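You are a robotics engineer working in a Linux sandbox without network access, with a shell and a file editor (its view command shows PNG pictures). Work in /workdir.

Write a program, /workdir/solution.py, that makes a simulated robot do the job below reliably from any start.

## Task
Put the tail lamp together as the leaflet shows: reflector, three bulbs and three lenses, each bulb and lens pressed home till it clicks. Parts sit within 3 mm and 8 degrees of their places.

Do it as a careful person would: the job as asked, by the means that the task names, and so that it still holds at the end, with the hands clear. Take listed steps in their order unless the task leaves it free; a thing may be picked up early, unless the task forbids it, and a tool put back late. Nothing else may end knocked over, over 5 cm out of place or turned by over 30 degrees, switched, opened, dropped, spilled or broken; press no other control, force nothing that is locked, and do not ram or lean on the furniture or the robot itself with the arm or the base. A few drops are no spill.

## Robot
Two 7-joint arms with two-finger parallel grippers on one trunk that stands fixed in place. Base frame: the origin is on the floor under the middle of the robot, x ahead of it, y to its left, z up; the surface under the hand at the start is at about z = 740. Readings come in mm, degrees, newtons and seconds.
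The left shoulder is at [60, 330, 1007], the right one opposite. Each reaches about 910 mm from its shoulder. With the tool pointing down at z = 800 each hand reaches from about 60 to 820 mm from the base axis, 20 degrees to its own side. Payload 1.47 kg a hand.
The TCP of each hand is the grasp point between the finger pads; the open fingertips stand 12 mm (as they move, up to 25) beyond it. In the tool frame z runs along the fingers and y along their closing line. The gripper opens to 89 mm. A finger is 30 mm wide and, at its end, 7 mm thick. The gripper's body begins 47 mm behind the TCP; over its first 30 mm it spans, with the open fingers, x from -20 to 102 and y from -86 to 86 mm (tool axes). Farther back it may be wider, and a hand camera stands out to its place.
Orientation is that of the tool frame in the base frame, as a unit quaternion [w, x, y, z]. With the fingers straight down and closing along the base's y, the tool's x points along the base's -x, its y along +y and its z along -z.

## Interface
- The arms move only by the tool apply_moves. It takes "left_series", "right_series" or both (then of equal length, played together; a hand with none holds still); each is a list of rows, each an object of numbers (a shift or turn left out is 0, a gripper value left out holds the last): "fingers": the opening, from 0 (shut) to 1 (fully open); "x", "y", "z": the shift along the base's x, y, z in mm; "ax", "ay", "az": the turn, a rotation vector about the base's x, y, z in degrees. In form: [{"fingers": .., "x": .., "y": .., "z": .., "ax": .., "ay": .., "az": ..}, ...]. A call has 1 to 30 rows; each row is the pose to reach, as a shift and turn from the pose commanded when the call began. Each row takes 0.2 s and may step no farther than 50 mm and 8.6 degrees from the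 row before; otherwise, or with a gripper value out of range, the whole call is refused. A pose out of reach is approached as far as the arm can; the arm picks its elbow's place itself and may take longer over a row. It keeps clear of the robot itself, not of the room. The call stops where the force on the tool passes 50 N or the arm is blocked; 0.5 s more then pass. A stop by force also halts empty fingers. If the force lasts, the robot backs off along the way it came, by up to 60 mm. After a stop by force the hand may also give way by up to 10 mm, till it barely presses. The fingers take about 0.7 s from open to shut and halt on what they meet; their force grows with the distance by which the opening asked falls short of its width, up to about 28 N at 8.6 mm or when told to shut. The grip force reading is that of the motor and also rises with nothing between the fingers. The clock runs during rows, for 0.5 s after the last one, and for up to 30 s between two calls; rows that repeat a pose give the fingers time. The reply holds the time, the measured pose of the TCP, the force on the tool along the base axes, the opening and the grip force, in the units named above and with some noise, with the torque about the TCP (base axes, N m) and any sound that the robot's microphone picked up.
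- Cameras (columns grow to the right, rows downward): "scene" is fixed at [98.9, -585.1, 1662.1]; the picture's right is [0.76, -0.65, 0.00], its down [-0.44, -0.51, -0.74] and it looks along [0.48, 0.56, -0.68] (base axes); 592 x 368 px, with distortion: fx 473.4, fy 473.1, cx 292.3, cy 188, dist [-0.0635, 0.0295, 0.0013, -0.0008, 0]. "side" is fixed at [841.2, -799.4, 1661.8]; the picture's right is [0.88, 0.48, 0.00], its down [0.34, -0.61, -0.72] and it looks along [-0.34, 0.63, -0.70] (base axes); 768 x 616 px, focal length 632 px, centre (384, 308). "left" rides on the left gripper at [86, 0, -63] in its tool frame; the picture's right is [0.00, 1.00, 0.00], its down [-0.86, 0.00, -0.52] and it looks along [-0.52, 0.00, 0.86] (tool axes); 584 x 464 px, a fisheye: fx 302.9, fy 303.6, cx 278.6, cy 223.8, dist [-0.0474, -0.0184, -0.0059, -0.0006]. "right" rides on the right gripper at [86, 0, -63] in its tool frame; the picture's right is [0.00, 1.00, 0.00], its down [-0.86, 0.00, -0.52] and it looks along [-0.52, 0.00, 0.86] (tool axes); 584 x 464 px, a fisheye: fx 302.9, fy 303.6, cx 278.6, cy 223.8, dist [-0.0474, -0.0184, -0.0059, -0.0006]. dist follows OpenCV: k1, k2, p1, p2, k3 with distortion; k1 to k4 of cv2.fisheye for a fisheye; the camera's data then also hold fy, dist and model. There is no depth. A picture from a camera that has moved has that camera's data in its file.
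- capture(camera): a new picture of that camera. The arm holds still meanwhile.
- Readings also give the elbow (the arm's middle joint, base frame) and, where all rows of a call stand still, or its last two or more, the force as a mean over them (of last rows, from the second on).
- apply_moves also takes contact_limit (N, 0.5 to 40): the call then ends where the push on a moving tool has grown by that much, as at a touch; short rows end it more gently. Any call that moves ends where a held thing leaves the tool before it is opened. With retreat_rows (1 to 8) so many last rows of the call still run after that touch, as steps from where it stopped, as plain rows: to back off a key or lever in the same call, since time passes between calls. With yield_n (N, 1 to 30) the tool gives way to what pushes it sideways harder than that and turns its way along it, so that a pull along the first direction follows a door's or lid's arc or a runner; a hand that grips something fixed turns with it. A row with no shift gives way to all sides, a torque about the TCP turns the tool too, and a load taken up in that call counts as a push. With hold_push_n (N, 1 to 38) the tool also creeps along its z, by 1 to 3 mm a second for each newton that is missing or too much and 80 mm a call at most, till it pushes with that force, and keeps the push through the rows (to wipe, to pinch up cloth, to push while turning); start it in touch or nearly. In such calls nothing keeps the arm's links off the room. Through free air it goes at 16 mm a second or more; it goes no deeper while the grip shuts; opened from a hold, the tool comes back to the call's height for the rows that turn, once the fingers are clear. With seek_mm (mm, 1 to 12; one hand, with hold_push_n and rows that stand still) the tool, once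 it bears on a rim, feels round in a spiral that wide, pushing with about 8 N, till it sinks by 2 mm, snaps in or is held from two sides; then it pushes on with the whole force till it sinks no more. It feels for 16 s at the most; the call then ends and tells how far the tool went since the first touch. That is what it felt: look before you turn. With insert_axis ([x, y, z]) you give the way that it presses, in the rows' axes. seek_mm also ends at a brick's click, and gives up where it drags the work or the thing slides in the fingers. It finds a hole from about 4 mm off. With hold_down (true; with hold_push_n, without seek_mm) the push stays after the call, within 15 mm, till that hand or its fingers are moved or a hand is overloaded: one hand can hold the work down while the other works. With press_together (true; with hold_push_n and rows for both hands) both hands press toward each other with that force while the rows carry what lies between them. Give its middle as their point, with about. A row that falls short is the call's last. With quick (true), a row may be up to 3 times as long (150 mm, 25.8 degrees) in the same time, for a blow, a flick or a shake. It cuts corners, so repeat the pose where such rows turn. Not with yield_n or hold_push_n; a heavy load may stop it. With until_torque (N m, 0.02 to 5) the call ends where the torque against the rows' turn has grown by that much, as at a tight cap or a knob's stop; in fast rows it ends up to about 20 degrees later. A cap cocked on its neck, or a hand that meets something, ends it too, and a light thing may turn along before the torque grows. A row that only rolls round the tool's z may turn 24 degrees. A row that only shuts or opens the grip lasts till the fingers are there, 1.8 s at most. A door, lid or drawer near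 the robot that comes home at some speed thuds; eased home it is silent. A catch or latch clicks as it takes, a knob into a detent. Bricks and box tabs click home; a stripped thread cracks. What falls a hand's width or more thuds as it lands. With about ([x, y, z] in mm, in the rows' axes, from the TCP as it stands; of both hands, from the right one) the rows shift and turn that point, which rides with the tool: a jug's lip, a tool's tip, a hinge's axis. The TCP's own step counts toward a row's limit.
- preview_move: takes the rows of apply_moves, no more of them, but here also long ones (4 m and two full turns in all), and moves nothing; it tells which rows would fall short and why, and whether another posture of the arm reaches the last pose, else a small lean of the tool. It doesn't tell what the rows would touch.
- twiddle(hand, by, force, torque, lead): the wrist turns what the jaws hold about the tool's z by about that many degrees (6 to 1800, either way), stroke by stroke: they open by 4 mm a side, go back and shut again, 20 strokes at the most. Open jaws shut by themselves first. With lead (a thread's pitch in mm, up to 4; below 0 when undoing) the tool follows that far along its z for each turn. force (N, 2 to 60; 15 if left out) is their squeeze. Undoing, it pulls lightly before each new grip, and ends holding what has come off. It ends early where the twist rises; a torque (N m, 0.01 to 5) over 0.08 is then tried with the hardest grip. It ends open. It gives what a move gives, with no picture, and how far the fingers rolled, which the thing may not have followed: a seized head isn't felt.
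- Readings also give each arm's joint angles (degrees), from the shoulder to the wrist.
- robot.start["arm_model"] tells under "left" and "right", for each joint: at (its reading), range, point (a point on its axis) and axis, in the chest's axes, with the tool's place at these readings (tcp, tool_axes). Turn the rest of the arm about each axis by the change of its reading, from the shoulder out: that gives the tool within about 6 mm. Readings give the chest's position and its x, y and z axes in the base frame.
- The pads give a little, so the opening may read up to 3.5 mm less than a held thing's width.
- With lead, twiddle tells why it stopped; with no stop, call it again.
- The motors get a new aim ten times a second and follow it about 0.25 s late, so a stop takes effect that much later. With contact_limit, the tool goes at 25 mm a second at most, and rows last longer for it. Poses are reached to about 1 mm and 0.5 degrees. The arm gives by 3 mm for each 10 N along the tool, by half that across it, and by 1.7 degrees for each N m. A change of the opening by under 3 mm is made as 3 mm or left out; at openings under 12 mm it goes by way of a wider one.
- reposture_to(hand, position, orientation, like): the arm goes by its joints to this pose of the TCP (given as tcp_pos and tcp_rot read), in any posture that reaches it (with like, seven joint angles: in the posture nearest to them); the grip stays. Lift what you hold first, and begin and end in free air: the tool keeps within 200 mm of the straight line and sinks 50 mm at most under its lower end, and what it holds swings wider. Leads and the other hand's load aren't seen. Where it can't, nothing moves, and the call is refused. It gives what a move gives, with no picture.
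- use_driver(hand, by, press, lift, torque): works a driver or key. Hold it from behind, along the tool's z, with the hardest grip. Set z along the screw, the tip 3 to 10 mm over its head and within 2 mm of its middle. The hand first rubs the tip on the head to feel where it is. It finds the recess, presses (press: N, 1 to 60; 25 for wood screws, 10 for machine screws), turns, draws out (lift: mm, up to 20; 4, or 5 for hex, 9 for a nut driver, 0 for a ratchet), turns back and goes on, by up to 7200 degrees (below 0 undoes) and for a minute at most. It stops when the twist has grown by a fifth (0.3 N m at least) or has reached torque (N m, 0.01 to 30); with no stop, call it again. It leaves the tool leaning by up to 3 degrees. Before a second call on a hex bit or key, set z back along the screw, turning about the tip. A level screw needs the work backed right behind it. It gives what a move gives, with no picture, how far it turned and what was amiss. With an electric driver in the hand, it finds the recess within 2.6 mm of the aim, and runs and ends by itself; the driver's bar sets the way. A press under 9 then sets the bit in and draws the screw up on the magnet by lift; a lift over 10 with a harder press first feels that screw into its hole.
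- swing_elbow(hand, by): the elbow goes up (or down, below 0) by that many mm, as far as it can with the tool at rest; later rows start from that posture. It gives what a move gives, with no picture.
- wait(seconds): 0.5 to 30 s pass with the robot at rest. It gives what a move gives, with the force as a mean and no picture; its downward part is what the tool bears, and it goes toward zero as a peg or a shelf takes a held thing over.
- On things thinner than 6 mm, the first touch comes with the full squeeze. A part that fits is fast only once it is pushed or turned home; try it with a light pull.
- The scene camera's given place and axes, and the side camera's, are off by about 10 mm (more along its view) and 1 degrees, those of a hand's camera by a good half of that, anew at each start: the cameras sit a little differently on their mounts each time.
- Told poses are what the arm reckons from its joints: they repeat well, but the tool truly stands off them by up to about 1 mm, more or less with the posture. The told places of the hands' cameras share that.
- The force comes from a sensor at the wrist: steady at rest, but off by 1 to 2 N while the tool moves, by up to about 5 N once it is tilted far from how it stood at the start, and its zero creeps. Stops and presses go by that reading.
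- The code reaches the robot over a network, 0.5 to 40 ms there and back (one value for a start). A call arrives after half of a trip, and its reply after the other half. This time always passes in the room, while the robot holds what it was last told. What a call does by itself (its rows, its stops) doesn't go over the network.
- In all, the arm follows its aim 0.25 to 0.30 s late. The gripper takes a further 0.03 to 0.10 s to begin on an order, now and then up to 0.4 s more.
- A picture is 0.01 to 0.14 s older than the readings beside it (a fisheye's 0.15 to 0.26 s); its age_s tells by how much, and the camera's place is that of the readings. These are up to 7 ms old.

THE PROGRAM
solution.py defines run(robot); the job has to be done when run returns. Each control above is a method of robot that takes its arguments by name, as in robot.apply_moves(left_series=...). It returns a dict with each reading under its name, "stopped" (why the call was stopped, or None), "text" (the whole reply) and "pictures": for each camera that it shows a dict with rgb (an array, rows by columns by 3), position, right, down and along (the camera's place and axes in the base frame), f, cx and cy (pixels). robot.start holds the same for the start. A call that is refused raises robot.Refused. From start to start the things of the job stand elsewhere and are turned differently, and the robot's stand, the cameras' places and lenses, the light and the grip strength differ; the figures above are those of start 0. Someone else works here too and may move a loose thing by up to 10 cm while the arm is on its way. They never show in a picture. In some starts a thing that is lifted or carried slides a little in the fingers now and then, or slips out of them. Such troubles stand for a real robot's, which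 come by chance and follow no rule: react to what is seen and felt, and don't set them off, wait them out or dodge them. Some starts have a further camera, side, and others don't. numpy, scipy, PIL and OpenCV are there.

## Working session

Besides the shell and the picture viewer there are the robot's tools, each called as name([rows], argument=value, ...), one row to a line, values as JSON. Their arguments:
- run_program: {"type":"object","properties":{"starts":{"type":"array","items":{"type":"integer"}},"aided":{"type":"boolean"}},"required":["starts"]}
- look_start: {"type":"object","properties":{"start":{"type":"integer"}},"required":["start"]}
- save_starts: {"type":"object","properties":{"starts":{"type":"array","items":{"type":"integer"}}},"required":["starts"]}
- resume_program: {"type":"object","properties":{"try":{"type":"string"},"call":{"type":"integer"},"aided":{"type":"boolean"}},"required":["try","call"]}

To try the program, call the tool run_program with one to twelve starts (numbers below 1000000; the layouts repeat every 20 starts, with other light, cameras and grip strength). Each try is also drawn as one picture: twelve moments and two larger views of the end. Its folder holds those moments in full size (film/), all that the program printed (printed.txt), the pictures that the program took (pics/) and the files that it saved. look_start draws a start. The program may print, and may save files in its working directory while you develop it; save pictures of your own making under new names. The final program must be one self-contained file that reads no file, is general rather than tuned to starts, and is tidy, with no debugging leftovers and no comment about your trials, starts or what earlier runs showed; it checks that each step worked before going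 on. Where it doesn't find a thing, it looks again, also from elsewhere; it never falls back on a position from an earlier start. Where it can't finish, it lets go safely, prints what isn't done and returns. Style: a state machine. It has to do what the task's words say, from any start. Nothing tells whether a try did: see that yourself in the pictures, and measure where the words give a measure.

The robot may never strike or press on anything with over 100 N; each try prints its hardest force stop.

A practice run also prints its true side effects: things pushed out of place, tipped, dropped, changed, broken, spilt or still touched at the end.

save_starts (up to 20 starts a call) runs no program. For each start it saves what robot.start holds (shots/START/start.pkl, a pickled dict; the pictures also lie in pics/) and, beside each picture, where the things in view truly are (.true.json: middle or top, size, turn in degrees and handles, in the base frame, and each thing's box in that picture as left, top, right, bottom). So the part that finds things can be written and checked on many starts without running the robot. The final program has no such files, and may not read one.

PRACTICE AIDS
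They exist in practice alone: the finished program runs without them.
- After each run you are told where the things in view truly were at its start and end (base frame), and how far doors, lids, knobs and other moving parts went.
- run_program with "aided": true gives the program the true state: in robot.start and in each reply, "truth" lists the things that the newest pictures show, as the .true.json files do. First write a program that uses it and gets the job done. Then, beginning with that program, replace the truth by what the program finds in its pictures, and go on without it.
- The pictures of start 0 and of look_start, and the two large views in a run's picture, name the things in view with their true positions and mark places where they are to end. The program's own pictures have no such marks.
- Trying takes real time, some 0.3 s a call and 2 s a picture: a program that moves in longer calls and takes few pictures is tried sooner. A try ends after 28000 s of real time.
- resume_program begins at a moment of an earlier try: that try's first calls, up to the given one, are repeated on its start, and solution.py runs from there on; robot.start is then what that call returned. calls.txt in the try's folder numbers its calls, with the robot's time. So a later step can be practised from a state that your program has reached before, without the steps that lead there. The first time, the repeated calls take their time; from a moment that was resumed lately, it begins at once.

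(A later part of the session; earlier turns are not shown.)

View /workdir/runs/034_start141/film.png

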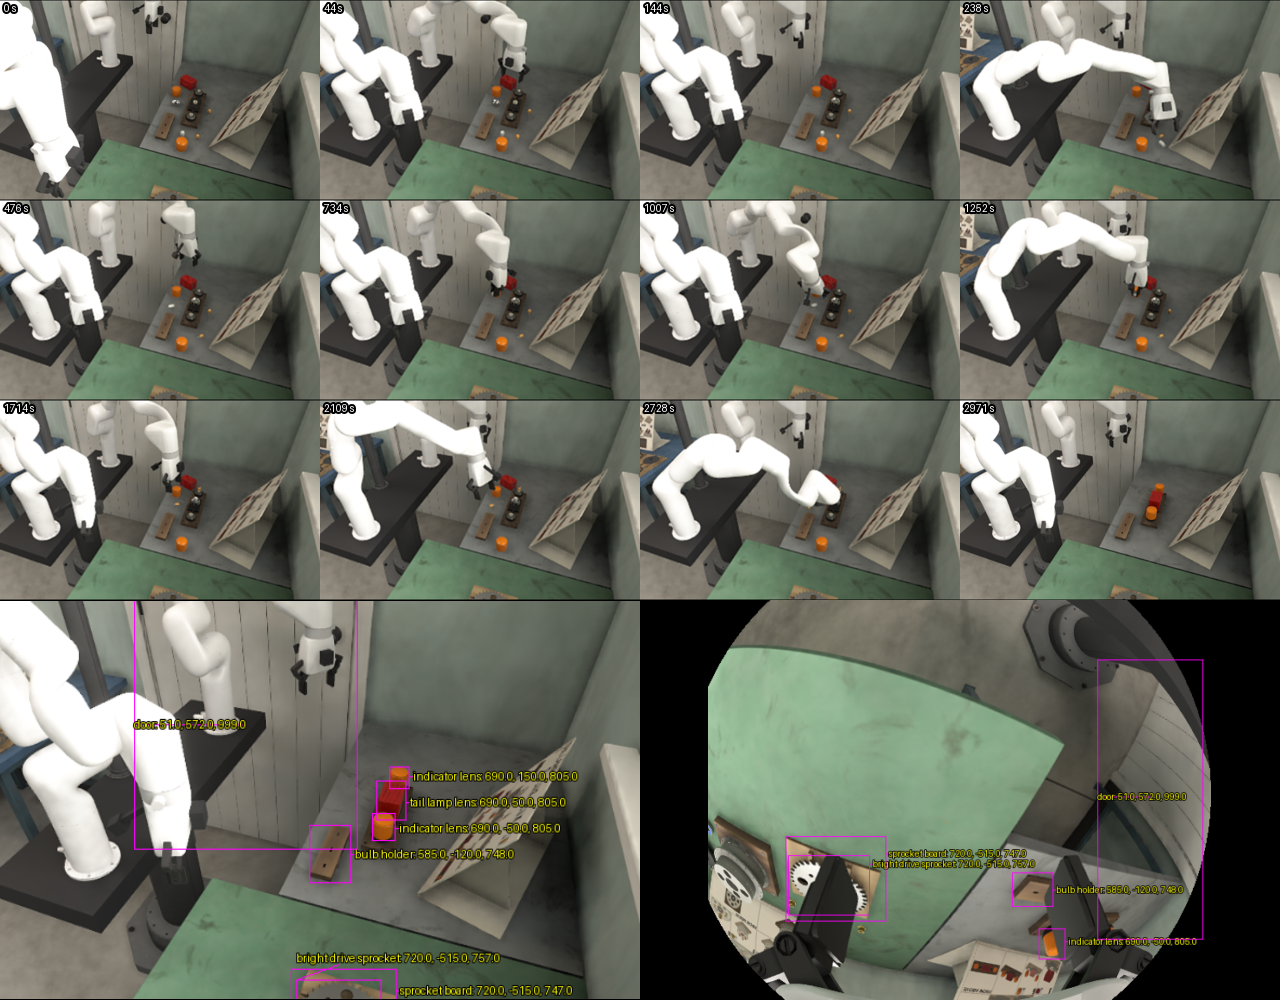

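```bash
cd /workdir && wc -l src/* && cat src/h_job.py
```

```text
  176 src/a_geometry.py
  131 src/b_view.py
  134 src/c_lamp.py
  300 src/d_parts.py
   73 src/e_blade.py
  238 src/f_hand.py
  131 src/g_plan.py
  515 src/h_job.py
 1698 total
# ---------------------------------------------------------------- the job

STEPS = ((REFLECTOR, 0), (STOP_BULB, 0), (INDICATOR_BULB, 100), (INDICATOR_BULB, -100),
         (TAIL_LENS, 0), (INDICATOR_LENS, 100), (INDICATOR_LENS, -100))
# Where a part is tried, across and along the lamp from its place, and how far a bulb is turned either way there.
SEARCH = ((-0.3, 0, 8), (-1.5, 0, 0), (1, 0, 0), (-0.3, 0, 20), (-0.3, 1.5, 0), (-0.3, -1.5, 0),
          (-1.5, 0, 20), (1, 0, 20), (-2.8, 0, 0), (2.3, 0, 0))
SURVEY_SHIFTS = ((0, 0, 0), (0, 0, 0), (70, -90, 50), (-80, 90, -50), (80, 70, -25), (-70, -70, 25))
MOST_SETBACKS = 30


class Assembly:
    """The state machine: each state is a method that returns the next state.

    find_lamp, calibrate_hands and survey learn where things are. Each part then goes through choose,
    inspect (bulbs only), decide, approach, reach, grip, carry, seat, press, release and check. A part that
    can't go straight to the lamp, a fallen bulb or a thing in the way is taken to a free spot first, with
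    set_down instead of seat and press. Any trouble leads to recover.
    """

    def __init__(self, robot):
        self.robot = robot
        self.hands = [Hand(robot, side) for side in ("left", "right")]
        self.workers = []
        self.hand = self.bench = self.fixtures = None
        self.steps = list(STEPS)
        self.parts, self.fitted, self.views = [], [], []
        self.step = self.part = self.transfer = None
        self.zero = np.zeros(3)
        self.setbacks = 0

    def run(self):
        state = self.find_lamp
        while state is not None:
            state = self.advance(state)
        for kind, _ in self.steps:
            print(f"Not done: the {kind.name} isn't fitted.")

    def advance(self, state):
        try:
            return state()
        except (Trouble, self.robot.Refused) as trouble:
            print(f"{state.__name__}: {trouble}")
            self.setbacks += 1
            if self.setbacks <= MOST_SETBACKS + 2:
                return self.recover
            return None if state == self.let_go else self.let_go

    # ---- what is known

    def lamp(self):
        return lamp_blocks(self.bench) + [part.block() for part in self.fitted]

    def surroundings(self, *without):
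        """The leaflet and the loose things; till they are known, all the room that they may take."""
        if self.fixtures is None:
            sheet = Slope(from_bench(self.bench, np.array([[120, 0, 0]]))[0], self.bench[3], 600)
            return [sheet, Block(self.bench[:3], self.bench[2] + SOCKET_TOP - 1, (600, 600))]
        return self.fixtures + [part.block() for part in self.parts if part not in without]

    def obstacles(self, *without):
        return self.lamp() + self.surroundings(*without)

    def gap(self):
        """How far the held part still is above its goal."""
        return self.hand.held().foot[2] - self.transfer.goal.foot[2]

    # ---- plans

    def way_to(self, part, goals, *without):
        """The best transfer of a part to one of these goals, given in the bench's frame, or None."""
        grips = upright_grips if not part.lying else lifting_grips if goals[0].lying else righting_grips
        ways = [best_transfer(hand, part, grips(part), [goal.on(hand.bench) for goal in goals],
                              self.lamp(), self.surroundings(part, *without)) for hand in self.workers]
        return max(ways, key=merit_of)

    def way_home(self, part, step, keyed, *without):
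        kind, y = step
        home = Part(kind, np.array([0, y, kind.home]), frame(90))
        way = None if part.lying else self.way_to(part, home.all_round(180 if keyed else 15), *without)
        return way and replace(way, step=step)

    def way_by_table(self, part, lying, step, *without):
        """A transfer to a free spot, standing or lying, from which the part can go on toward a step's place."""
        kind, best = part.kind, None
        for spot in free_spots(self.bench, kind, self.obstacles(part), 6):
            standing = Part(kind, spot, frame(0)).all_round(30)
            goals = lying_bulb(kind, spot, 0).all_round(30) if lying else standing
            if merit_of(best) > 12 or not self.way_to(part, goals, *without):
                continue
            if lying:
                onward = [merit_of(self.way_to(goal.on(self.bench), standing, part)) - 5 for goal in goals]
            elif kind.keyed and not part.lying:
                onward = 2 * [merit_of(self.way_home(goal.on(self.bench), step, True, part)) for goal in goals[:6]]
            else:
                onward = 12 * [merit_of(self.way_home(goals[0].on(self.bench), step, False, part))]
            way = self.way_to(part, [goal for goal, merit in zip(goals, onward) if merit > max(onward) - 3], *without)
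            best = max(best, way and replace(way, merit=min(way.merit, max(*onward, -50))), key=merit_of)
        return best

    def way_on(self, part, *without):
        """The next transfer of the chosen part: home if that can be done, or else by way of the table."""
        way = self.way_home(part, self.step, part.kind.keyed, *without) or self.way_by_table(part, False, self.step, *without)
        just_laid = self.transfer and self.transfer.goal.lying and self.transfer.goal.block().distance(part.middle) < 10
        if part.lying and merit_of(way) < (-50 if just_laid else 8):
            way = max(way, self.way_by_table(part, True, self.step, *without), key=merit_of)
        return way

    def way_to_make_room(self):
        """A transfer of the nearest loose thing without which the chosen part can be taken."""
        loose = [part for part in self.parts if part is not self.part and part.kind is not HOLDER]
        for other in sorted(loose, key=lambda part: part.block().distance(self.part.middle)):
            step = next(step for step in self.steps if step[0] is other.kind)
            way = self.way_on(self.part, other) and self.way_by_table(other, other.lying, step)
            if way:
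                return way
        return None

    def way_back(self):
        """A transfer of the held part, in its present grip, to a free spot or else to where it came from."""
        transfer, part = self.transfer, self.transfer.part
        spots = [from_bench(self.bench, spot[None])[0] for spot in free_spots(self.bench, part.kind, self.obstacles(), 3)]
        goals = [goal for spot in spots for goal in part.shifted(np.r_[(spot - part.middle)[:2], 0, 0, 0, 0]).all_round(90)]
        grips = [Grips(transfer.pick[None], transfer.width, np.zeros(1))]
        way = goals and best_transfer(transfer.hand, part, grips, goals, self.lamp(), self.surroundings())
        return way or replace(transfer, goal=part, place=transfer.pick, step=None)

    # ---- moves that several states share

    def begin(self, transfer):
        """Set out on a transfer or, where there is none, on one that makes room for it."""
        self.transfer = transfer or self.way_to_make_room()
        if not self.transfer:
            raise Trouble(f"no hand can bring the {self.part.kind.name} to its place")
        NOTE('plan', self.transfer.part.kind.name, self.transfer.hand.side, self.transfer.pick, self.transfer.place, self.transfer.opening, self.transfer.merit, self.transfer.step is not None)
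        self.setbacks += self.transfer.step is None
        return self.approach

    def park(self, hand):
        if not hand.parked:
            hand.travel(hand.resting_place(self.bench), self.obstacles())
            hand.parked = True

    def use(self, hand):
        for other in self.hands:
            if other is not hand:
                self.hand = other
                self.park(other)
        self.hand = hand

    def nearest_hand(self, point):
        return min(self.workers, key=lambda hand: np.linalg.norm(point - hand.shoulder))

    def look_round(self, target, spots, wishes):
        """Pictures of some spots, each from as near as may be to a wished bearing, elevation, distance, yaw and pitch."""
        hand, obstacles, views = self.hand, self.obstacles(), []
        for wish in wishes[::1 if hand.posture(hand.pose)[2] < 180 else -1]:
            poses, sights = hand.viewpoints(target, spots, obstacles, (45, 55, 65, 75, 85), (wish[2], wish[2] + 40), 30)
            off = np.c_[sights, poses[:, 4]] - wish
            off[:, 0] = wrap(off[:, 0] - bearing(target - hand.shoulder))
            if len(poses):
                hand.travel(poses[np.argmin(off ** 2 @ [0.3, 1, 0.2, 0.3, 1] + 100 * hand.dislike(poses))], obstacles)
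                views.append(hand.view())
        return views

    def sight(self, part):
        """A new picture and a part fitted to it, if it shows well; neither it nor a lens near it may have been moved."""
        view, others = self.hand.view(), self.obstacles(part)
        for lens in self.parts:
            if lens.kind in (TAIL_LENS, INDICATOR_LENS) and is_missing(view, lens, self.obstacles(lens)):
                raise Trouble(f"the {lens.kind.name} is no longer where it was")
        guess = part.resting_at(self.hand.bench[2])
        if shown(view, outline(view, guess, 32)[0], others).mean() < 0.25:
            NOTE('hidden', part.kind.name)
            return view, guess
        seen, share = fit_outline([view], guess, others, guess.table_motions() / 10, shaded=True)
        NOTE('sight', part.kind.name, seen.foot - part.foot, wrap(seen.yaw - part.yaw), share)
        if share < 0.3:
            raise Trouble(f"the {part.kind.name} is no longer where it was")
        return view, guess if part.lying and share < 0.6 else seen

    def aim_grasp(self):
        """Let the grasp follow what a new picture shows."""
        transfer, part = self.transfer, self.transfer.part
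        _, seen = self.sight(part)
        transfer.pick = regrasp(transfer.pick, part, seen)
        part.foot, part.axes = seen.foot, seen.axes

    def touch_down(self, offset, rim):
        """Lower the held part, beside its goal by an offset, onto a rim so high above it; returns whether it touched."""
        hand = self.hand
        place = hand.pose_for(self.transfer.goal.shifted(np.r_[frame(self.bench[3]) @ [*offset, 0], 0, 0, 0]))
        hand.move(place + [0, 0, max(self.gap(), rim + 2.5), 0, 0])
        self.zero = hand.force
        touched = self.gap() > rim + 8 and hand.sink(self.gap() - rim - 4, 3, 4) or hand.sink(self.gap() + 3, 2.5, 1.5)
        NOTE('touch', offset, self.gap(), hand.held().foot - self.transfer.goal.foot)
        return touched

    def lean(self, force):
        """Push down step by step, giving way sideways, up to a force or a click; returns whether either came."""
        hand = self.hand
        inward = -level(bearing(hand.position - hand.shoulder))
        for _ in range(20):
            felt = hand.force - self.zero
            if hand.clicks or felt[2] > force - 1:
                return True
            depth = np.clip(0.7 * (force - felt[2]), 1, 2.5)
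            hand.nudge(0.25 * felt * [1, 1, 0] + depth * (0.2 * inward * (felt[2] > 1) - UP))
        return False

    # ---- the states: learning where things are

    def find_lamp(self):
        """Tilt the hand cameras toward the table till one of them shows the lamp's base."""
        wrists = [np.r_[hand.position[:2], min(hand.position[2], TABLE_Z + 240), hand.pose[3]] for hand in self.hands]
        for turn, pitch in ((0, 15), (50, 15), (-50, 15), (0, 30), (180, -10)):
            for hand, (*place, yaw) in zip(self.hands, wrists):
                place = place + 247 * np.sin(np.radians(pitch)) * level(yaw + turn)
                goals = hand.unwound(np.array([[*place, yaw + turn + more, pitch] for more in (0, 15, -15, 30, -30)]))
                try:
                    hand.swing_to(goals[np.argmax(hand.ease(goals) > 0)])
                except self.robot.Refused:
                    continue
                bench, likeness = spot_lamp(hand.view())
                if likeness > 0.7:
                    self.bench = bench
                    return self.calibrate_hands
        print("The lamp's base isn't found.")
        return None

    def calibrate_hands(self):
        """Each hand within reach looks at the base from all round, to learn where it is and how the camera sits."""
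        wishes = [(24, 55, 250, 0, 20), (60, 55, 220, 24, 0), (130, 75, 220, -24, -10), (180, 85, 220, 0, -30),
                  (230, 75, 220, 24, -10), (300, 55, 220, -24, 0)]
        for hand, other in zip(self.hands, self.hands[::-1]):
            hand.bounds = work_bounds(self.bench) + [Block(other.resting_place(self.bench), 2000, radius=60)]
        distance = lambda hand: np.linalg.norm(self.bench[:2] - hand.shoulder[:2])
        workers = sorted((hand for hand in self.hands if distance(hand) < 860), key=distance)[::-1]
        for hand in workers:
            if hand.bench is not None:
                continue
            self.use(hand)
            sockets = from_bench(self.bench, grid([0], SOCKET_Y, [SOCKET_TOP]))
            views = self.look_round(sockets[1], sockets, wishes)
            bench, share = calibrate(views, self.bench, hand.mount)
            NOTE('calibrated', bench, hand.mount, share)
            if share < 0.5:
                hand.mount[:] = 0
                raise Trouble(f"the {hand.side} camera's pictures don't fit the lamp's base")
            self.bench = hand.bench = bench
            for view in views:
                view.bench = bench
            self.views += views
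        self.workers = workers
        return self.survey if workers else None

    def survey(self):
        """Look over the table round the lamp, each time from other places, and find what is there."""
        *shift, turn = SURVEY_SHIFTS[self.setbacks % len(SURVEY_SHIFTS)]
        wishes = [(280 + turn, 65, 260, 0, 0), (180 + turn, 85, 280, 0, -20), (40 + turn, 65, 260, 0, 10)]
        views, self.views = self.views, []
        for y in (250, -250) if views else (250, 0, -250):
            target = from_bench(self.bench, np.array([[shift[0] - 10, shift[1] + y, 0]]))[0]
            self.use(self.nearest_hand(target))
            views += self.look_round(target, target + grid([-70, 70], [-70, 70], [SOCKET_TOP + 40 * (y == 0)]), wishes)
        self.fixtures, self.parts = self.fixtures or find_leaflet(views, self.bench), []
        for kind in (TAIL_LENS, INDICATOR_LENS, HOLDER, REFLECTOR, STOP_BULB, INDICATOR_BULB):
            count = sum(step[0] is kind for step in self.steps) + (kind is HOLDER)
            if count:
                self.parts += find_parts(views, self.bench, kind, count, self.obstacles())
        NOTE('survey', *[(p.kind.name, p.middle.round(), round(p.yaw), p.lying) for p in self.parts])
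        return self.choose

    # ---- the states: one part after another

    def choose(self):
        """Pick the next part, and for one of a pair the place that leaves the other within reach too."""
        if not self.steps or self.setbacks > MOST_SETBACKS:
            return self.finish
        kind = self.steps[0][0]
        parts = [part for part in self.parts if part.kind is kind]
        steps = [step for step in self.steps if step[0] is kind]
        if not parts:
            raise Trouble(f"the {kind.name} isn't found")
        pairings = [[(merit_of(self.way_home(part, step, kind.boxy)), part, step) for part, step in zip(parts, order)]
                    for order in itertools.permutations(steps)]
        pairing = max(pairings, key=lambda pairs: sum(pair[0] for pair in pairs))
        _, self.part, self.step = max(pairing, key=lambda pair: pair[0])
        return self.inspect if kind.blade else self.decide

    def inspect(self):
        """Look at a bulb from low down on several sides, to see how its blade is turned or how it lies."""
        bulb = self.part
        hand, others = self.nearest_hand(bulb.foot), self.obstacles(bulb)
        self.use(hand)
        if bulb.lying:
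            target, elevations = bulb.middle, (27, 34, 44, 54, 64, 74)
            spots = bulb.place(grid([bulb.kind.radius / 2], [0], np.array([0.5, 0, 1]) * bulb.kind.height))
            spots = spots[distance_to(others, spots) > [-np.inf, 5, 5]]
        else:
            target, elevations = bulb.foot + 4 * UP, (14, 20, 27, 34)
            spots = ring(bulb.foot + 1.5 * UP, bulb.kind.blade / 2 + 2, 4)[0]
        poses, sights = hand.viewpoints(target, spots, others, elevations, (110, 140, 175, 220), 10)
        costs = np.abs(np.c_[sights[:, 1:], poses[:, 4]]) @ [0.1, 0.02, 0.01, 0.01] + hand.dislike(poses)
        costs[bulb.block().distance(from_tool(poses, hand_shape(FULL_OPENING))).min(1) < 15] = np.inf
        chosen = []
        while len(chosen) < 4 and np.isfinite(costs).any():
            chosen.append(costs.argmin())
            apart = sights[:, 0] - sights[chosen[-1], 0]
            costs += 3 * np.exp(-(wrap(apart, 180) / 30) ** 2)
            costs[np.abs(wrap(apart)) < 20] = np.inf
        views = []
        for pose in sorted(poses[chosen], key=lambda pose: abs(pose[3] - hand.pose[3])):
            hand.travel(pose, self.obstacles())
            views.append(self.sight(bulb)[0])
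        if not views:
            return self.begin(self.way_by_table(bulb, bulb.lying, self.step))
        seen = (fit_fallen if bulb.lying else fit_standing)(views, bulb.resting_at(hand.bench[2]), others)
        NOTE('inspected', seen.middle, seen.yaw, TRUE_YAW(seen))
        bulb.foot, bulb.axes = seen.foot, seen.axes
        return self.decide

    def decide(self):
        """Settle what is moved next, by which hand and where to."""
        return self.begin(self.way_on(self.part))

    def approach(self):
        """Come above the part and see that it is still there."""
        hand = self.transfer.hand
        self.use(hand)
        hand.travel(hand.raised(self.transfer.pick, 80)[-1], self.obstacles())
        self.aim_grasp()
        return self.reach

    def reach(self):
        """Lower the open fingers round the part and centre them on it."""
        hand, transfer = self.hand, self.transfer
        hand.open_to(transfer.opening)
        above = transfer.part.block().top + 8 - from_tool(transfer.pick, hand_shape(hand.opening))[:, 2].min()
        hand.follow(hand.raised(transfer.pick, 80)[-2:1:-1])
        hand.move(transfer.pick + [0, 0, above, 0, 0])
        self.aim_grasp()
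        hand.follow(line(hand.aim, transfer.pick, 4), contact_limit=3)
        if hand.stopped:
            if hand.position[2] > transfer.pick[2] + 3:
                raise Trouble(f"the fingers met something at the {transfer.part.kind.name}")
            hand.nudge(UP)
        self.aim_grasp()
        miss = (transfer.pick[:3] - hand.position) * [1, 1, 0]
        if abs(miss @ hand.axes[:, 1]) > 0.7:
            hand.nudge(0.7 * miss)
        return self.grip

    def grip(self):
        """Shut the fingers and check by their opening that they hold the part."""
        hand, transfer, part = self.hand, self.transfer, self.transfer.part
        hand.open_to(0)
        if not part.kind.width - 3 < hand.opening < transfer.width + 3:
            hand.open_to(transfer.opening)
            raise Trouble(f"the fingers didn't close on the {part.kind.name}")
        hand.hold(part.turned(wrap(hand.pose[3] - part.yaw, 180) * part.kind.boxy))
        hand.load.foot[1] -= hand.load.middle[1]
        hand.clicks = 0
        self.parts.remove(part)
        return self.carry

    def carry(self):
        """Bring the part above its goal, clear of what it has to pass over."""
        hand, goal = self.hand, self.transfer.goal
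        top = max(block.top for block in self.lamp() if block.distance(goal.foot - 40 * UP) < 0)
        lift = max(top + 14 - goal.foot[2], 22)
        hand.travel(hand.raised(self.transfer.place, lift)[-1], self.obstacles())
        hand.move(hand.raised(hand.pose_for(goal), lift)[-1])
        return self.seat if self.transfer.step else self.set_down

    def set_down(self):
        """Lower the part till the table bears it; a bulb that is to stand is let go unloaded, between close fingers."""
        hand, goal = self.hand, self.transfer.goal
        if not self.touch_down((0, 0), 0) and not hand.sink(50, 2.5, 1.5):
            raise Trouble(f"the {goal.kind.name} doesn't come to rest on the table")
        hand.relax()
        if self.gap() > 8:
            hand.hold(hand.held().resting_at(hand.bench[2]))
            raise Trouble(f"the {goal.kind.name} meets something above the table")
        if goal.kind.blade and not goal.lying:
            hand.nudge(1.2 * UP)
            hand.open_to(goal.kind.width + 0.4)
        return self.release

    def seat(self):
        """See whether the part has slid, and lower it into its guide; where it catches, feel round for the way in.

        A bulb that touches early hangs lower than was thought, and is looked at again.
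        """
        hand, kind = self.hand, self.transfer.part.kind
        if kind.push:
            NOTE_before = hand.load.foot.copy()
            hand.hold(fit_slide(hand.view(), hand.held()))
            NOTE('slide', hand.load.foot - NOTE_before)
        depth = rim = kind.entry - kind.home
        inside = lambda: hand.clicks or self.gap() < rim - min(0.5 * depth, 3.3)
        for *offset, sweep in SEARCH:
            self.touch_down(offset, rim)
            if kind.blade and self.gap() > depth + 2:
                hand.hold(hand.held().shifted(np.r_[(depth - self.gap()) * UP, 0, 0, 0]))
                hand.rise(10)
                return self.seat
            if not inside():
                self.lean(5)
                NOTE('leaned', self.gap())
            rim = max(rim, self.gap())
            sweep = max(sweep, 8 * (self.gap() < rim - 0.6)) if kind.blade else 0
            for twist in [2] * (sweep // 2) + [-2] * sweep:
                if not inside():
                    hand.nudge(np.zeros(3), twist)
                    NOTE('twist', twist, self.gap())
            if inside():
                return self.press
            hand.relax()
            hand.rise(rim + 2.5 - self.gap())
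        raise Trouble(f"the {kind.name} doesn't go in")

    def press(self):
        """Push the part home till it clicks; the reflector only has to lie on its seat."""
        hand, kind = self.hand, self.transfer.part.kind
        withstood = self.lean(kind.push or 4)
        NOTE('pressed', kind.name, hand.clicks, hand.force - self.zero, self.gap(), hand.held().foot - self.transfer.goal.foot)
        hand.relax()
        if not hand.clicks and (self.gap() > 2.5 or kind.push and withstood):
            raise Trouble(f"the {kind.name} doesn't go home")
        return self.release

    def release(self):
        """Let go and draw the fingers up and away."""
        hand, transfer = self.hand, self.transfer
        hand.load = None
        hand.open_to(transfer.opening)
        hand.rise(70)
        return self.tamp if transfer.step and transfer.part.kind.push and not hand.clicks else self.check

    def tamp(self):
        """Press a part that hasn't clicked on its top, with the shut fingers."""
        hand, goal = self.hand, self.transfer.goal
        yaw, pitch = hand.aim[3:4], hand.aim[4:5]
        top = pad_poses(goal.foot + goal.kind.height * UP, yaw, pitch, np.clip(pitch, -12, 12), 0)[0]
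        hand.open_to(0)
        hand.move(top + [0, 0, 12, 0, 0])
        self.zero = hand.force
        hand.sink(16, 2.5, 1.5)
        self.lean(goal.kind.push + 4)
        gap = hand.position[2] - top[2]
        NOTE('tamped', hand.clicks, gap, hand.force - self.zero)
        hand.relax()
        hand.rise(50)
        if not hand.clicks and gap > 0.6:
            print(f"Not done: the {goal.kind.name} is in its place but doesn't click.")
            return self.finish
        return self.check

    def check(self):
        """See that the part has stayed where it was put, if need be from a second place."""
        hand, goal, step = self.hand, self.transfer.goal, self.transfer.step
        hand.open_to(FULL_OPENING)
        ground = lamp_blocks(self.bench)[:2]
        seen, mark = confirm([hand.view()], goal, ground)
        if mark < 0.4:
            seen, mark = confirm(self.look_round(goal.middle, goal.surface()[::16], [(40, 65, 220, 0, 10)]), goal, ground)
        NOTE('check', seen.foot - goal.foot, mark)
        if mark < 0.4 and not hand.clicks:
            raise Trouble(f"the {goal.kind.name} hasn't stayed where it was put")
        if step:
            print(f"The {goal.kind.name} {'has clicked home' if hand.clicks else 'lies on its seat'}.")
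            self.fitted.append(goal)
            self.steps.remove(step)
            self.setbacks = 0
        else:
            self.parts.append(seen)
        return self.choose

    # ---- the states: troubles and the end

    def recover(self):
        """Get the hand clear; then put down what it holds, or else look at the table anew."""
        hand = self.hand
        if hand is None:
            return self.find_lamp
        hand.mishaps.append(hand.wish)
        hand.rise(max(self.bench[2] + 130 - hand.position[2], 10))
        if hand.load is not None:
            self.transfer = self.way_back()
            return self.carry
        hand.open_to(FULL_OPENING)
        if not self.steps or self.setbacks > MOST_SETBACKS:
            return self.finish
        return self.survey if self.workers else self.calibrate_hands

    def let_go(self):
        """The last resort: lower what is held onto whatever is under it, and leave it there."""
        hand = self.hand
        if hand is not None and hand.load is not None:
            hand.sink(hand.held().foot[2] - self.bench[2] + 5, 2.5, 4)
            hand.load = None
            hand.open_to(self.transfer.opening)
            hand.rise(70)
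        return None

    def finish(self):
        """Draw the hands back from the work."""
        for self.hand in self.workers:
            self.park(self.hand)
        return None


def run(robot):
    Assembly(robot).run()
```

```bash
cd /workdir && cat src/g_plan.py
```

```text
# ---------------------------------------------------------------- choosing a grasp

FINGER_ROOMS = (12.0, 7.0)
HOVER = 30.0
PAD_OVER_TABLE = 1.5


@dataclass
class Grips:
    """Tool poses at which the pads close on this width of a part, and how unwelcome each is."""
    poses: np.ndarray
    width: float
    costs: np.ndarray


@dataclass
class Transfer:
    """How a hand takes a part to a goal: a step's place on the lamp or, with no step, one on the table."""
    hand: Hand
    part: Part
    goal: Part
    pick: np.ndarray
    place: np.ndarray
    width: float
    opening: float
    merit: float
    step: tuple = None


def pad_poses(points, yaws, pitches, across, width):
    """Poses with the pads' lowest corner as high as these points, which lie so far across the pads."""
    slant = np.sin(np.radians(pitches))
    poses = np.c_[points + np.outer(PAD_HALF_WIDTH * np.abs(slant) - across * slant, UP), yaws, pitches]
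    axes = tool_axes(poses)
    poses[:, :3] -= across[:, None] * axes[..., 0] + tip_reach(width) * axes[..., 2]
    return poses


def pitch_costs(pitches):
    return 0.15 * np.abs(pitches) + 0.002 * pitches ** 2


def upright_grips(part):
    """Grips of a standing part, as low as its place on the lamp allows."""
    kind = part.kind
    turns, pitches, aside = grid(np.arange(0, 360, 180 if kind.boxy else 7.5), np.arange(-40, 41, 5), (0, -7, 7)).T
    across = np.clip(pitches / 3 + aside, -9, 9)
    poses = pad_poses(part.foot + kind.grip * UP, part.yaw + turns, pitches, across, kind.width)
    return [Grips(poses, kind.width, pitch_costs(pitches) + 0.4 * np.abs(aside))]


def righting_grips(bulb):
    """Grips of a lying bulb that lean toward its blade, so that the hand can stand it up on the table."""
    pitches = np.array([30.0, 35, 40, 45, -45, -50, -55, -60])
    points = bulb.place(np.outer(PAD_HALF_WIDTH * np.cos(np.radians(pitches)) + 3.5, UP))
    points[:, 2] = bulb.surface()[:, 2].min() + PAD_OVER_TABLE
    poses = pad_poses(points, bulb.yaw + 180 * (pitches < 0), pitches, 0 * pitches, bulb.kind.width)
    return [Grips(poses, bulb.kind.width, 0.1 * np.abs(np.abs(pitches) - 45))]


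def lifting_grips(bulb):
    """Grips of a lying bulb, across it, by its ends or in between, that only serve to lay it elsewhere."""
    kind, grips = bulb.kind, []
    point = np.r_[bulb.place(0.56 * kind.height * UP)[:2], bulb.surface()[:, 2].min() + PAD_OVER_TABLE]
    for askew in range(0, 91, 15):
        turns = np.unique(np.array([askew, -askew, 180 + askew, 180 - askew]) % 360)
        turns, pitches, across = grid(turns, np.arange(-40, 41, 10), (-11, -6, 0, 6, 11)).T
        poses = pad_poses(point, bulb.yaw + turns, pitches, across, kind.width)
        slant = np.sin(np.radians(pitches))
        deep = PAD_HALF_WIDTH * np.abs(slant) - across * slant < kind.radius - 4
        width = kind.width + (kind.height + 3 - kind.width) * min(1.0, 1.2 * np.sin(np.radians(askew)))
        costs = pitch_costs(pitches) + 0.3 * np.abs(across) + np.interp(askew, [0, 15, 45, 60, 90], [0, 1, 25, 25, 10])
        grips.append(Grips(poses[deep], width, costs[deep]))
    return grips


def grip_merits(hand, poses, opening, part, support, others):
    """Room and ease of these poses round a part; minus infinity where one won't do."""
    ease = np.minimum(hand.ease(poses), hand.ease(poses + [0, 0, HOVER, 0, 0]))
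    merits = np.full(len(poses), -np.inf)
    pads, body = (from_tool(poses[ease > 0], piece) for piece in hand_pieces(opening))
    others = others + hand.bounds
    near = [obstacle for obstacle in others if obstacle.distance(part.middle) < 110]
    room = np.minimum(distance_to(near, pads).min(1), distance_to(support + others + [part.block()], body).min(1) - 2)
    fits = (room > 1.5) & (distance_to(support, pads).min(1) > 1)
    merits[ease > 0] = np.where(fits, 1.5 * np.minimum(room, 8) + 0.3 * np.minimum(ease[ease > 0], 24), -np.inf)
    return merits - hand.dislike(poses)


def best_transfer(hand, part, grips, goals, lamp, others):
    """The best way for a hand to take a part by one of these grips to one of these goals, or None.

    The lamp's obstacles begin with the table; the pads may come close to the rest only at a goal on the lamp.
    """
    on_table = lamp[:1], lamp[1:] + others
    at_goal = (lamp, others) if goals[0].foot[2] > TABLE_Z + BOARD_TOP else on_table
    best = None
    for room, grip in itertools.product(FINGER_ROOMS, grips):
        if best and best.merit > 4 and room < FINGER_ROOMS[0]:
            break
        opening, picks = grip.width + room, hand.unwound(grip.poses)
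        costs = grip.costs + FINGER_ROOMS[0] - room
        at_pick = grip_merits(hand, picks, opening, part, *on_table)
        keep = np.argsort(costs - at_pick)[:np.isfinite(at_pick).sum()]
        if len(goals) > 4:
            keep = keep[np.unique(picks[keep, 4], return_index=True)[1]]
        for goal in goals if len(keep) else []:
            places = hand.unwound(regrasp(picks[keep], part, goal))
            at_place = grip_merits(hand, places, opening, goal, *at_goal)
            merits = np.minimum(at_pick[keep], at_place) + 0.2 * (at_pick[keep] + at_place) - costs[keep]
            merits -= 0.004 * np.abs(picks[keep, 3] - places[:, 3])
            k = merits.argmax()
            if merits[k] > (best.merit if best else -np.inf):
                best = Transfer(hand, part, goal, picks[keep[k]], places[k], grip.width, opening, merits[k])
    return best


def merit_of(transfer):
    return transfer.merit if transfer else -100.0


def free_spots(bench, kind, obstacles, count):
    """Roomy points of the table near the lamp, well apart, in the bench's frame."""
    spots = grid(np.arange(-110, 101, 10), np.arange(-280, 311, 10), [0])
    room = distance_to(obstacles[1:], from_bench(bench, spots) + 8 * UP) - np.hypot(*kind.half) - kind.radius
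    scores = np.where(room > 12, np.minimum(room, 60) - 0.02 * np.abs(spots[:, 1]) - 0.15 * np.abs(spots[:, 0] + 30), -np.inf)
    chosen = []
    while len(chosen) < count and np.isfinite(scores).any():
        chosen.append(spots[scores.argmax()])
        scores[np.linalg.norm(spots - chosen[-1], axis=1) < 70] = -np.inf
    return chosen
```

```bash
cd /workdir && cat src/a_geometry.py src/c_lamp.py src/e_blade.py
```

```text
"""Put the tail lamp together: reflector, stop bulb, indicator bulbs, tail lens, indicator lenses.

Lengths are mm, angles degrees, forces N. A tool pose is [x, y, z, yaw, pitch]: at yaw 0 and
pitch 0 the fingers point down with the hand camera on the robot's side; a positive pitch leans
the fingers away from the camera, so the pads always stay upright. A bench pose is
[x, y, z, heading]: the lamp's middle at table height, its x axis across the lamp and away from
the robot. Heights in the models count from the table, or from a part's own foot.
"""
import itertools
from dataclasses import dataclass, replace
from functools import cached_property

import cv2
import numpy as np
from scipy.ndimage import gaussian_filter1d
from scipy.optimize import least_squares
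from scipy.spatial.transform import Rotation

UP = np.array([0.0, 0.0, 1.0])
TABLE_Z = 740.0


# ---------------------------------------------------------------- geometry

def wrap(angle, period=360.0):
    return (angle + period / 2) % period - period / 2


def unit(v):
    return v / (np.linalg.norm(v, axis=-1, keepdims=True) + 1e-12)


def dot(a, b):
    return (a * b).sum(-1)


def bearing(v):
    return np.degrees(np.arctan2(v[..., 1], v[..., 0]))


def triangle_angle(a, b, opposite):
    return np.degrees(np.arccos(np.clip((a * a + b * b - opposite ** 2) / (2 * a * b), -1, 1)))


def level(angle):
    """Horizontal unit vectors at these bearings."""
    a = np.radians(angle)
    return np.stack([np.cos(a), np.sin(a), np.zeros_like(a)], -1)


def frame(yaw, lean=0.0):
    """Rotations that lean z about y (its lower end toward x) and then turn about the vertical."""
    yaw, lean = np.broadcast_arrays(np.asarray(yaw, float), np.asarray(lean, float))
    c, s = np.cos(np.radians(lean))[..., None], np.sin(np.radians(lean))[..., None]
    ahead = level(yaw)
    return np.stack([c * ahead + s * UP, level(yaw + 90), c * UP - s * ahead], -1)


def tool_axes(pose):
    return frame(pose[..., 3], pose[..., 4]) * [-1, 1, -1]


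def from_tool(pose, points):
    """Points given in the tool frame, in the base frame: one set for each pose."""
    return points @ np.swapaxes(tool_axes(pose), -1, -2) + pose[..., None, :3]


def from_bench(bench, points):
    return points @ np.swapaxes(frame(bench[..., 3]), -1, -2) + bench[..., None, :3]


def grid(*axes):
    return np.array(list(itertools.product(*axes)), float)


def ring(centre, radius, count):
    """Points of a level circle, anticlockwise, and their tangents."""
    angles = np.arange(count) * 360.0 / count
    return np.add(centre, radius * level(angles)), level(angles + 90)


def rectangle(centre, size, counts, span):
    """Points on the sides of a level rectangle, anticlockwise, and their tangents."""
    points, tangents = [], []
    for side in range(4):
        out, along = level(90.0 * side), level(90.0 * side + 90)
        count = counts[side % 2]
        for t in np.linspace(-span, span, count) if count > 1 else [0.0]:
            points.append(np.add(centre, (out * size[side % 2] + along * t * size[1 - side % 2]) / 2))
            tangents.append(along)
    return np.array(points), np.array(tangents)


@dataclass
class Block:
    """An upright obstacle: a rectangle of these half sizes, grown by a radius, up to a top."""
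    centre: np.ndarray
    top: float
    half: tuple = (0.0, 0.0)
    radius: float = 0.0
    yaw: float = 0.0

    def distance(self, points):
        local = np.abs((points[..., :2] - self.centre[:2]) @ frame(self.yaw)[:2, :2]) - self.half
        outside = np.linalg.norm(np.maximum(local, 0), axis=-1) + np.minimum(local.max(-1), 0)
        return np.maximum(outside - self.radius, points[..., 2] - self.top)


@dataclass
class Slope:
    """A sheet that leans back from a foot line, with everything behind it."""
    foot: np.ndarray
    yaw: float
    half_width: float
    steepness: float = 60.0

    def distance(self, points):
        local = (points - self.foot) @ frame(self.yaw, self.steepness)
        return np.maximum(local[..., 2], np.abs(local[..., 1]) - self.half_width)


def distance_to(obstacles, points):
    result = np.full(points.shape[:-1], 1e3)
    for obstacle in obstacles:
        result = np.minimum(result, obstacle.distance(points))
    return result


def in_sight(eye, points, obstacles):
    """Whether the lines from the points to the eye pass all obstacles."""
    steps = np.arange(3.0, 170.0, 6.0)[:, None]
    line = eye - points
    reach = np.minimum(steps, np.linalg.norm(line, axis=-1)[..., None, None])
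    return distance_to(obstacles, points[..., None, :] + reach * unit(line)[..., None, :]).min(-1) > 0


# ---------------------------------------------------------------- the hand's shape

CAMERA_AT = np.array([86.0, 0.0, -63.0])
CAMERA_AXES = Rotation.from_matrix(np.array([[0, 1, 0], [-.855, 0, -.518], [-.518, 0, .855]]).T).as_matrix()
FULL_OPENING = 89.0
PAD_HALF_WIDTH = 15.0


def tip_reach(opening):
    """How far the fingertips stand beyond the TCP; the linkage swings them forward as they shut."""
    return np.interp(opening, [0, 15, 30, 44, 54, 70, 89], [23.8, 24.8, 24.4, 23.4, 21.8, 18.3, 12.1])


def finger_shape(opening, side):
    """Surface points, in the tool frame, of a finger's pad and of its linkage."""
    gap, tip = opening / 2, tip_reach(opening)
    knuckle = np.array([59 + 0.32 * opening, -36 - 0.33 * opening])
    root = np.array([gap + 15, tip - 42])
    pad = np.vstack([grid(np.linspace(-15, 15, 5), [gap, gap + 7], [tip]),
                     grid(np.linspace(-15, 15, 3), [gap, gap + 13], tip - np.array([9, 20, 31, 42]))])
    link = [[x, *(root + t * (knuckle - root))] for x in (-14, 0, 14) for t in np.linspace(0, 1, 5)]
    link += [[x, gap * 0.4, -47] for x in (-14, 14)] + [[x, gap, tip - 42] for x in (-14, 14)]
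    return pad * [1, side, 1], np.array(link) * [1, side, 1]


PALM = grid([-26, 0, 26], np.linspace(-53, 53, 9), [-47])
HAND_BODY = np.vstack([
    PALM, grid([-58], [-20, 0, 20], [-80, -120]), grid([-40, 40], [-50, 0, 50], [-110, -170]),
    ring([0, 0, -247], 90, 8)[0],
    [[x, y, z] for x, z in ((58, -100), (76, -75), (95, -63), (103, -74), (110, -85)) for y in (-15, 0, 15)]])


def hand_pieces(opening):
    """The pads, and the rest of the hand."""
    pads, links = zip(finger_shape(opening, 1), finger_shape(opening, -1))
    return np.vstack(pads), np.vstack([HAND_BODY, *links])


def hand_shape(opening):
    return np.vstack(hand_pieces(opening))
# ---------------------------------------------------------------- the lamp's base

SOCKET_Y = (-100.0, 0.0, 100.0)
SOCKET_TOP, DECK_TOP, SEAT_TOP, BOARD_TOP = 56.0, 46.0, 40.0, 18.0
BOARD_SIZE = (84.0, 270.0)


def lamp_patches():
    """Points on the base with the brightness and warmth expected there."""
    cream = np.vstack([grid([-r, r], [y - 2.5, y + 2.5], [SOCKET_TOP]) for y, r in zip(SOCKET_Y, (4, 6, 4))]
                      + [grid([-4, 4], [-6, 6], [SOCKET_TOP])])
    silver = np.vstack([ring([0, y, 44.4], 15, 8)[0] for y in SOCKET_Y[::2]])
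    black = np.vstack([grid([-18, 0, 18], [-34, -24, 24, 34], [DECK_TOP]), grid([0], [-68, -58, -48, 48, 58, 68], [36])]
                      + [ring([0, y, SEAT_TOP], 25.5, 8)[0] for y in SOCKET_Y[::2]])
    wood = np.vstack([grid([-36, 36], np.linspace(-112, 112, 9), [BOARD_TOP]), grid([-24, 24], [-58, 58], [BOARD_TOP]),
                      grid([-20, 20], [-130, 130], [BOARD_TOP])])
    table = np.vstack([grid([-58, 58], np.linspace(-120, 120, 7), [0]), grid([-25, 25], [-152, 152], [0])])
    groups = ((cream, 1.0, 0.3), (silver, 0.7, 0.0), (black, -0.6, 0.0), (wood, -0.2, 1.0), (table, 0.2, 0.0))
    return np.vstack([g[0] for g in groups]), np.vstack([np.tile(g[1:], (len(g[0]), 1)) for g in groups])


def lamp_edges():
    """Edges of the base: points, tangents, the channel that shows them, its sign and least slope."""
    tops = [ring([0, y, SOCKET_TOP], r, 24) for y, r in zip(SOCKET_Y, (7.9, 10.9, 7.9))]
    slots = [rectangle([0, y, SOCKET_TOP], (3.8, length), (count, 1), 0.6)
             for y, length, count in zip(SOCKET_Y, (10, 16.5, 10), (4, 7, 4))]
    discs = [ring([0, y, 44.4], 21.4, 16) for y in SOCKET_Y[::2]]
    board = [rectangle([0, 0, BOARD_TOP], BOARD_SIZE, (14, 4), 0.9)]
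    groups = ((tops, 0, 1, 0.06), (slots, 0, -1, 0.08), (discs, 0, 1, 0.06), (board, 1, 1, 0.025))
    return [(*map(np.vstack, zip(*shapes)), *rest) for shapes, *rest in groups]


LAMP_PATCHES, LAMP_EDGES = lamp_patches(), lamp_edges()


def lamp_blocks(bench):
    """The table and the base as obstacles."""
    shapes = [(0, 0, (3000, 3000), 0), (0, BOARD_TOP, np.divide(BOARD_SIZE, 2), 0), (0, DECK_TOP, (24, 40), 0),
              (0, SEAT_TOP, (7, 100), 0), (0, SOCKET_TOP - 0.5, (0, 0), 11)]
    shapes += [(y, top, (0, 0), radius) for y in SOCKET_Y[::2] for top, radius in ((DECK_TOP, 28), (SOCKET_TOP - 0.5, 8))]
    return [Block(from_bench(bench, np.array([[0, y, 0]]))[0], bench[2] + top, half, radius, bench[3])
            for y, top, half, radius in shapes]


def work_bounds(bench):
    """What lies beyond the place of work isn't looked at, so the hands don't work there."""
    shapes = [(300, side * y, top, (550, 300)) for side in (1, -1) for y, top in ((730, 110), (790, 600))]
    return [Block(from_bench(bench, np.array([[x, y, 0]]))[0], bench[2] + top, half, 0, bench[3])
            for x, y, top, half in shapes + [(650, 0, 600, (300, 900))]]


def lamp_likeness(view, benches, exposed=True):
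    """How well the picture correlates with the lamp's base at each of these bench poses."""
    points, expected = LAMP_PATCHES
    pixels = view.project(from_bench(benches, points))
    image = cv2.GaussianBlur(np.dstack([view.brightness(), view.warmth()]), (0, 0), 0.8)
    plain = view.open * cv2.erode((image[..., 1] < 0.36).astype(np.uint8), np.ones((3, 3), np.uint8))
    weight = (sample(plain, pixels, cv2.INTER_NEAREST) * exposed)[..., None].astype(np.float32)
    count = weight.sum(1, keepdims=True) + 1e-6
    a, b = (weight * (v - (weight * v).sum(1, keepdims=True) / count) for v in (sample(image, pixels), expected))
    correlation = (a * b).sum(1) / np.sqrt(((a * a).sum(1) + 0.02) * ((b * b).sum(1) + 0.5))
    return correlation.mean(1) * np.minimum(1, count[:, 0, 0] / (0.55 * len(points)))


def align_lamp(view, bench, reach):
    """The best bench pose within reach of the given one, and its likeness."""
    exposed = in_sight(view.eye, from_bench(bench, LAMP_PATCHES[0]) + UP, lamp_blocks(bench))
    for step, count in ((3.0, round(reach / 3)), (1.0, 3), (0.4, 2)):
        shifts = np.arange(-count, count + 1) * step
        poses = bench + grid(shifts, shifts, [0], np.arange(-2, 3) * step * 0.7)
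        likeness = lamp_likeness(view, poses, exposed)
        bench = poses[likeness.argmax()]
    return bench, likeness.max()


def spot_lamp(view):
    """Search a whole picture for the base, starting from bright spots that may be sockets."""
    cell = 3.0
    offsets = np.arange(-540, 540, cell)
    points = grid(offsets, offsets, [0]).reshape(len(offsets), -1, 3) + [*view.eye[:2], TABLE_Z + SOCKET_TOP]
    plan = sample(view.brightness(), view.project(points))
    contrast = cv2.GaussianBlur(plan, (0, 0), 4 / cell) - cv2.GaussianBlur(plan, (0, 0), 16 / cell)
    spots = points[tuple(peaks(contrast * view.sees(points), 7, 70).T)]
    headings = np.arange(0, 180, 3.0)
    poses = np.array([[*(spot - y * level(h + 90))[:2], TABLE_Z, h]
                      for spot in spots for y in SOCKET_Y for h in headings]).reshape(-1, 4)
    if not len(poses):
        return None, 0.0
    best = poses[np.argsort(-lamp_likeness(view, poses))[:8]]
    bench, likeness = max((align_lamp(view, pose, 15) for pose in best), key=lambda found: found[1])
    bench[3] = bearing(bench) + wrap(bench[3] - bearing(bench), 180)
    return bench, likeness


def calibrate(views, bench, mount):
    """Fit the bench pose and the camera's mount (changed in place) to pictures of the base.

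    Returns the bench pose and the share of the sockets' edges that lie where the fit puts them.
    """
    anchors = np.vstack([grid([0], SOCKET_Y, [SOCKET_TOP]), grid([-35, 35], [-100, 100], [BOARD_TOP])])
    aligned = [(view, *align_lamp(view, bench, 24)) for view in views]
    marks = [(view, view.project(from_bench(pose, anchors))) for view, pose, likeness in aligned if likeness > 0.55]
    if len(marks) < 3:
        return bench, 0.0

    def solve(misses, scale, bench):
        def residuals(x):
            mount[:] = x[4:]
            return np.concatenate([*misses(x[:4]), scale * x[4:] / [5, 5, 5, 1, 1, 1], [scale * (x[2] - TABLE_Z) / 2]])
        x = least_squares(residuals, np.r_[bench, mount], loss="cauchy", f_scale=scale, x_scale=1.0).x
        mount[:] = x[4:]
        return x[:4]

    bench = solve(lambda b: [(v.project(from_bench(b, anchors)) - seen).ravel() for v, seen in marks], 2.0, bench)
    for reach in (4.0, 2.5, 1.5):
        found, hits = [], []
        for view, _ in marks:
            view.open = view.unhidden()
            channels, rows = (view.brightness(), view.warmth()), []
            for index, (points, tangents, channel, sign, least) in enumerate(LAMP_EDGES):
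                world = from_bench(bench, points)
                pixels = view.project(world)
                normals = unit(view.project(from_bench(bench, points + 0.1 * tangents)) - pixels)[:, ::-1] * [-1, 1]
                offset, slope = find_edges(channels[channel], pixels, normals, reach, sign)
                seen = view.sees(world)
                rows.append(np.c_[points, pixels + offset[:, None] * normals, normals][seen & (slope > least)])
                if index < 2:
                    hits.extend(((slope > least) & (np.abs(offset) < 1))[seen])
            found.append((view, np.vstack(rows)))
        bench = solve(lambda b: [((v.project(from_bench(b, r[:, :3])) - r[:, 3:5]) * r[:, 5:]).sum(1)
                                 for v, r in found], 0.4, bench)
    return bench, np.mean(hits)


# ---------------------------------------------------------------- a bulb's blade

BLADE_THICKNESS, WIRE_PLACE, WIRE_WIDTH = 3.0, 0.28, 0.6
BLADE_YAWS = np.arange(0, 180, 1.0)
BLUR, GRAIN = 0.75, 0.15


def blade_faces(eye, rays, bulb):
    """Which of these rays meet the blade's broad face, its narrow face, and a wire."""
    half = np.array([bulb.kind.blade / 2, BLADE_THICKNESS / 2, 6])
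    eye, rays = (eye - bulb.foot) @ bulb.axes - [0, 0, 6], rays @ bulb.axes + 1e-9
    near, far = (-np.sign(rays) * half - eye) / rays, (np.sign(rays) * half - eye) / rays
    hit = near.max(-1) < far.min(-1)
    broad = hit & (near.argmax(-1) == 1)
    along = eye[0] + near[..., 1] * rays[..., 0]
    wire = broad & (np.abs(np.abs(along) - WIRE_PLACE * bulb.kind.blade) < WIRE_WIDTH / 2)
    return np.dstack([broad, hit & ~broad, wire]).astype(np.float32)


def blade_evidence(view, bulb):
    """For each turn of the blade about the bulb's axis, how much of the picture there its faces explain."""
    toward = view.eye - bulb.foot
    aside = level(bearing(toward) + 90)
    across = np.array([aside, unit(np.cross(toward, aside))])
    reach = np.vstack([ring([0, 0, height], bulb.kind.blade / 2 + 3.5, 24)[0] for height in (-1, 6)]) @ bulb.axes.T @ across.T
    low, high = reach.min(0), reach.max(0)
    window = np.dstack(np.meshgrid(*(np.arange(a, b, GRAIN) for a, b in zip(low, high))))
    plane = bulb.foot + window @ across
    glass = np.zeros(view.open.shape, np.uint8)
    cv2.fillConvexPoly(glass, outline(view, bulb, 48)[1].round().astype(np.int32), 1)
    if bulb.lying:
        glass[view.warmth() > 0.13] = 1
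    free = sample(view.open * (1 - cv2.dilate(glass, np.ones((7, 7), np.uint8))), view.project(plane), cv2.INTER_NEAREST) > 0
    free[1::2] = free[:, 1::2] = False
    if free.sum() < 300:
        return 0 * BLADE_YAWS
    shifts = grid(*[np.arange(-1, 1.01, 0.25)] * 2) @ across
    seen = sample(view.brightness(), view.project(plane[free][:, None] + shifts), cv2.INTER_CUBIC)
    u, w = window[free].T / (high - low).max() * 2
    ground = np.linalg.qr(np.transpose([u ** i * w ** j for i in range(5) for j in range(5 - i)]))[0]
    seen -= ground @ (ground.T @ seen)
    blur = BLUR * np.linalg.norm(toward) / view.focal[0] / GRAIN
    rise = window[free] @ across @ bulb.axes[:, 2] / 10
    shares = []
    for yaw in BLADE_YAWS:
        faces = blade_faces(view.eye, plane - view.eye, Part(bulb.kind, bulb.foot, bulb.axes @ frame(yaw)))
        faces = cv2.GaussianBlur(faces, (0, 0), blur)[free]
        faces = np.c_[faces, faces[:, :2] * rise[:, None]]
        faces -= ground @ (ground.T @ faces)
        overlap = faces.T @ seen
        explained = (overlap * np.linalg.solve(faces.T @ faces + 0.1 * np.eye(5), overlap)).sum(0)
        shares.append(np.max(explained / (seen ** 2).sum(0)))
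    return -np.log(1 - np.array(shares))


def fit_standing(views, bulb, obstacles):
    """A standing bulb fitted to close pictures, with the turn of its blade."""
    bulb = fit_outline(views, bulb, obstacles, bulb.table_motions(), shaded=True)[0]
    return bulb.turned(BLADE_YAWS[np.argmax(sum(blade_evidence(view, bulb) for view in views))])


def fit_fallen(views, bulb, obstacles):
    """A lying bulb fitted to close pictures, with its slight tilt, and the way round that shows a blade."""
    point = bulb.place((bulb.kind.profile[0][0] + bulb.kind.height) / 2 * UP) - bulb.kind.radius * UP
    fits = []
    for yaw in (bulb.yaw, bulb.yaw + 180):
        guess = lying_bulb(bulb.kind, point, yaw)
        motions = np.vstack([guess.table_motions(), np.r_[0.5 * UP, 0, 0, 0], np.r_[0, 0, 0, 3 * guess.axes[:, 1]]])
        fitted, share = fit_outline(views, guess, obstacles, motions, (7, 4, 2.5, 2, 2), True)
        evidence = np.max(sum(blade_evidence(view, fitted) for view in views)) / len(views)
        NOTE('fallen', fitted.middle, round(fitted.yaw), np.degrees(np.arccos(fitted.axes[2, 2])), share, evidence)
        fits.append((evidence + 2 * share, fitted))
    return max(fits, key=lambda fit: fit[0])[1]
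```

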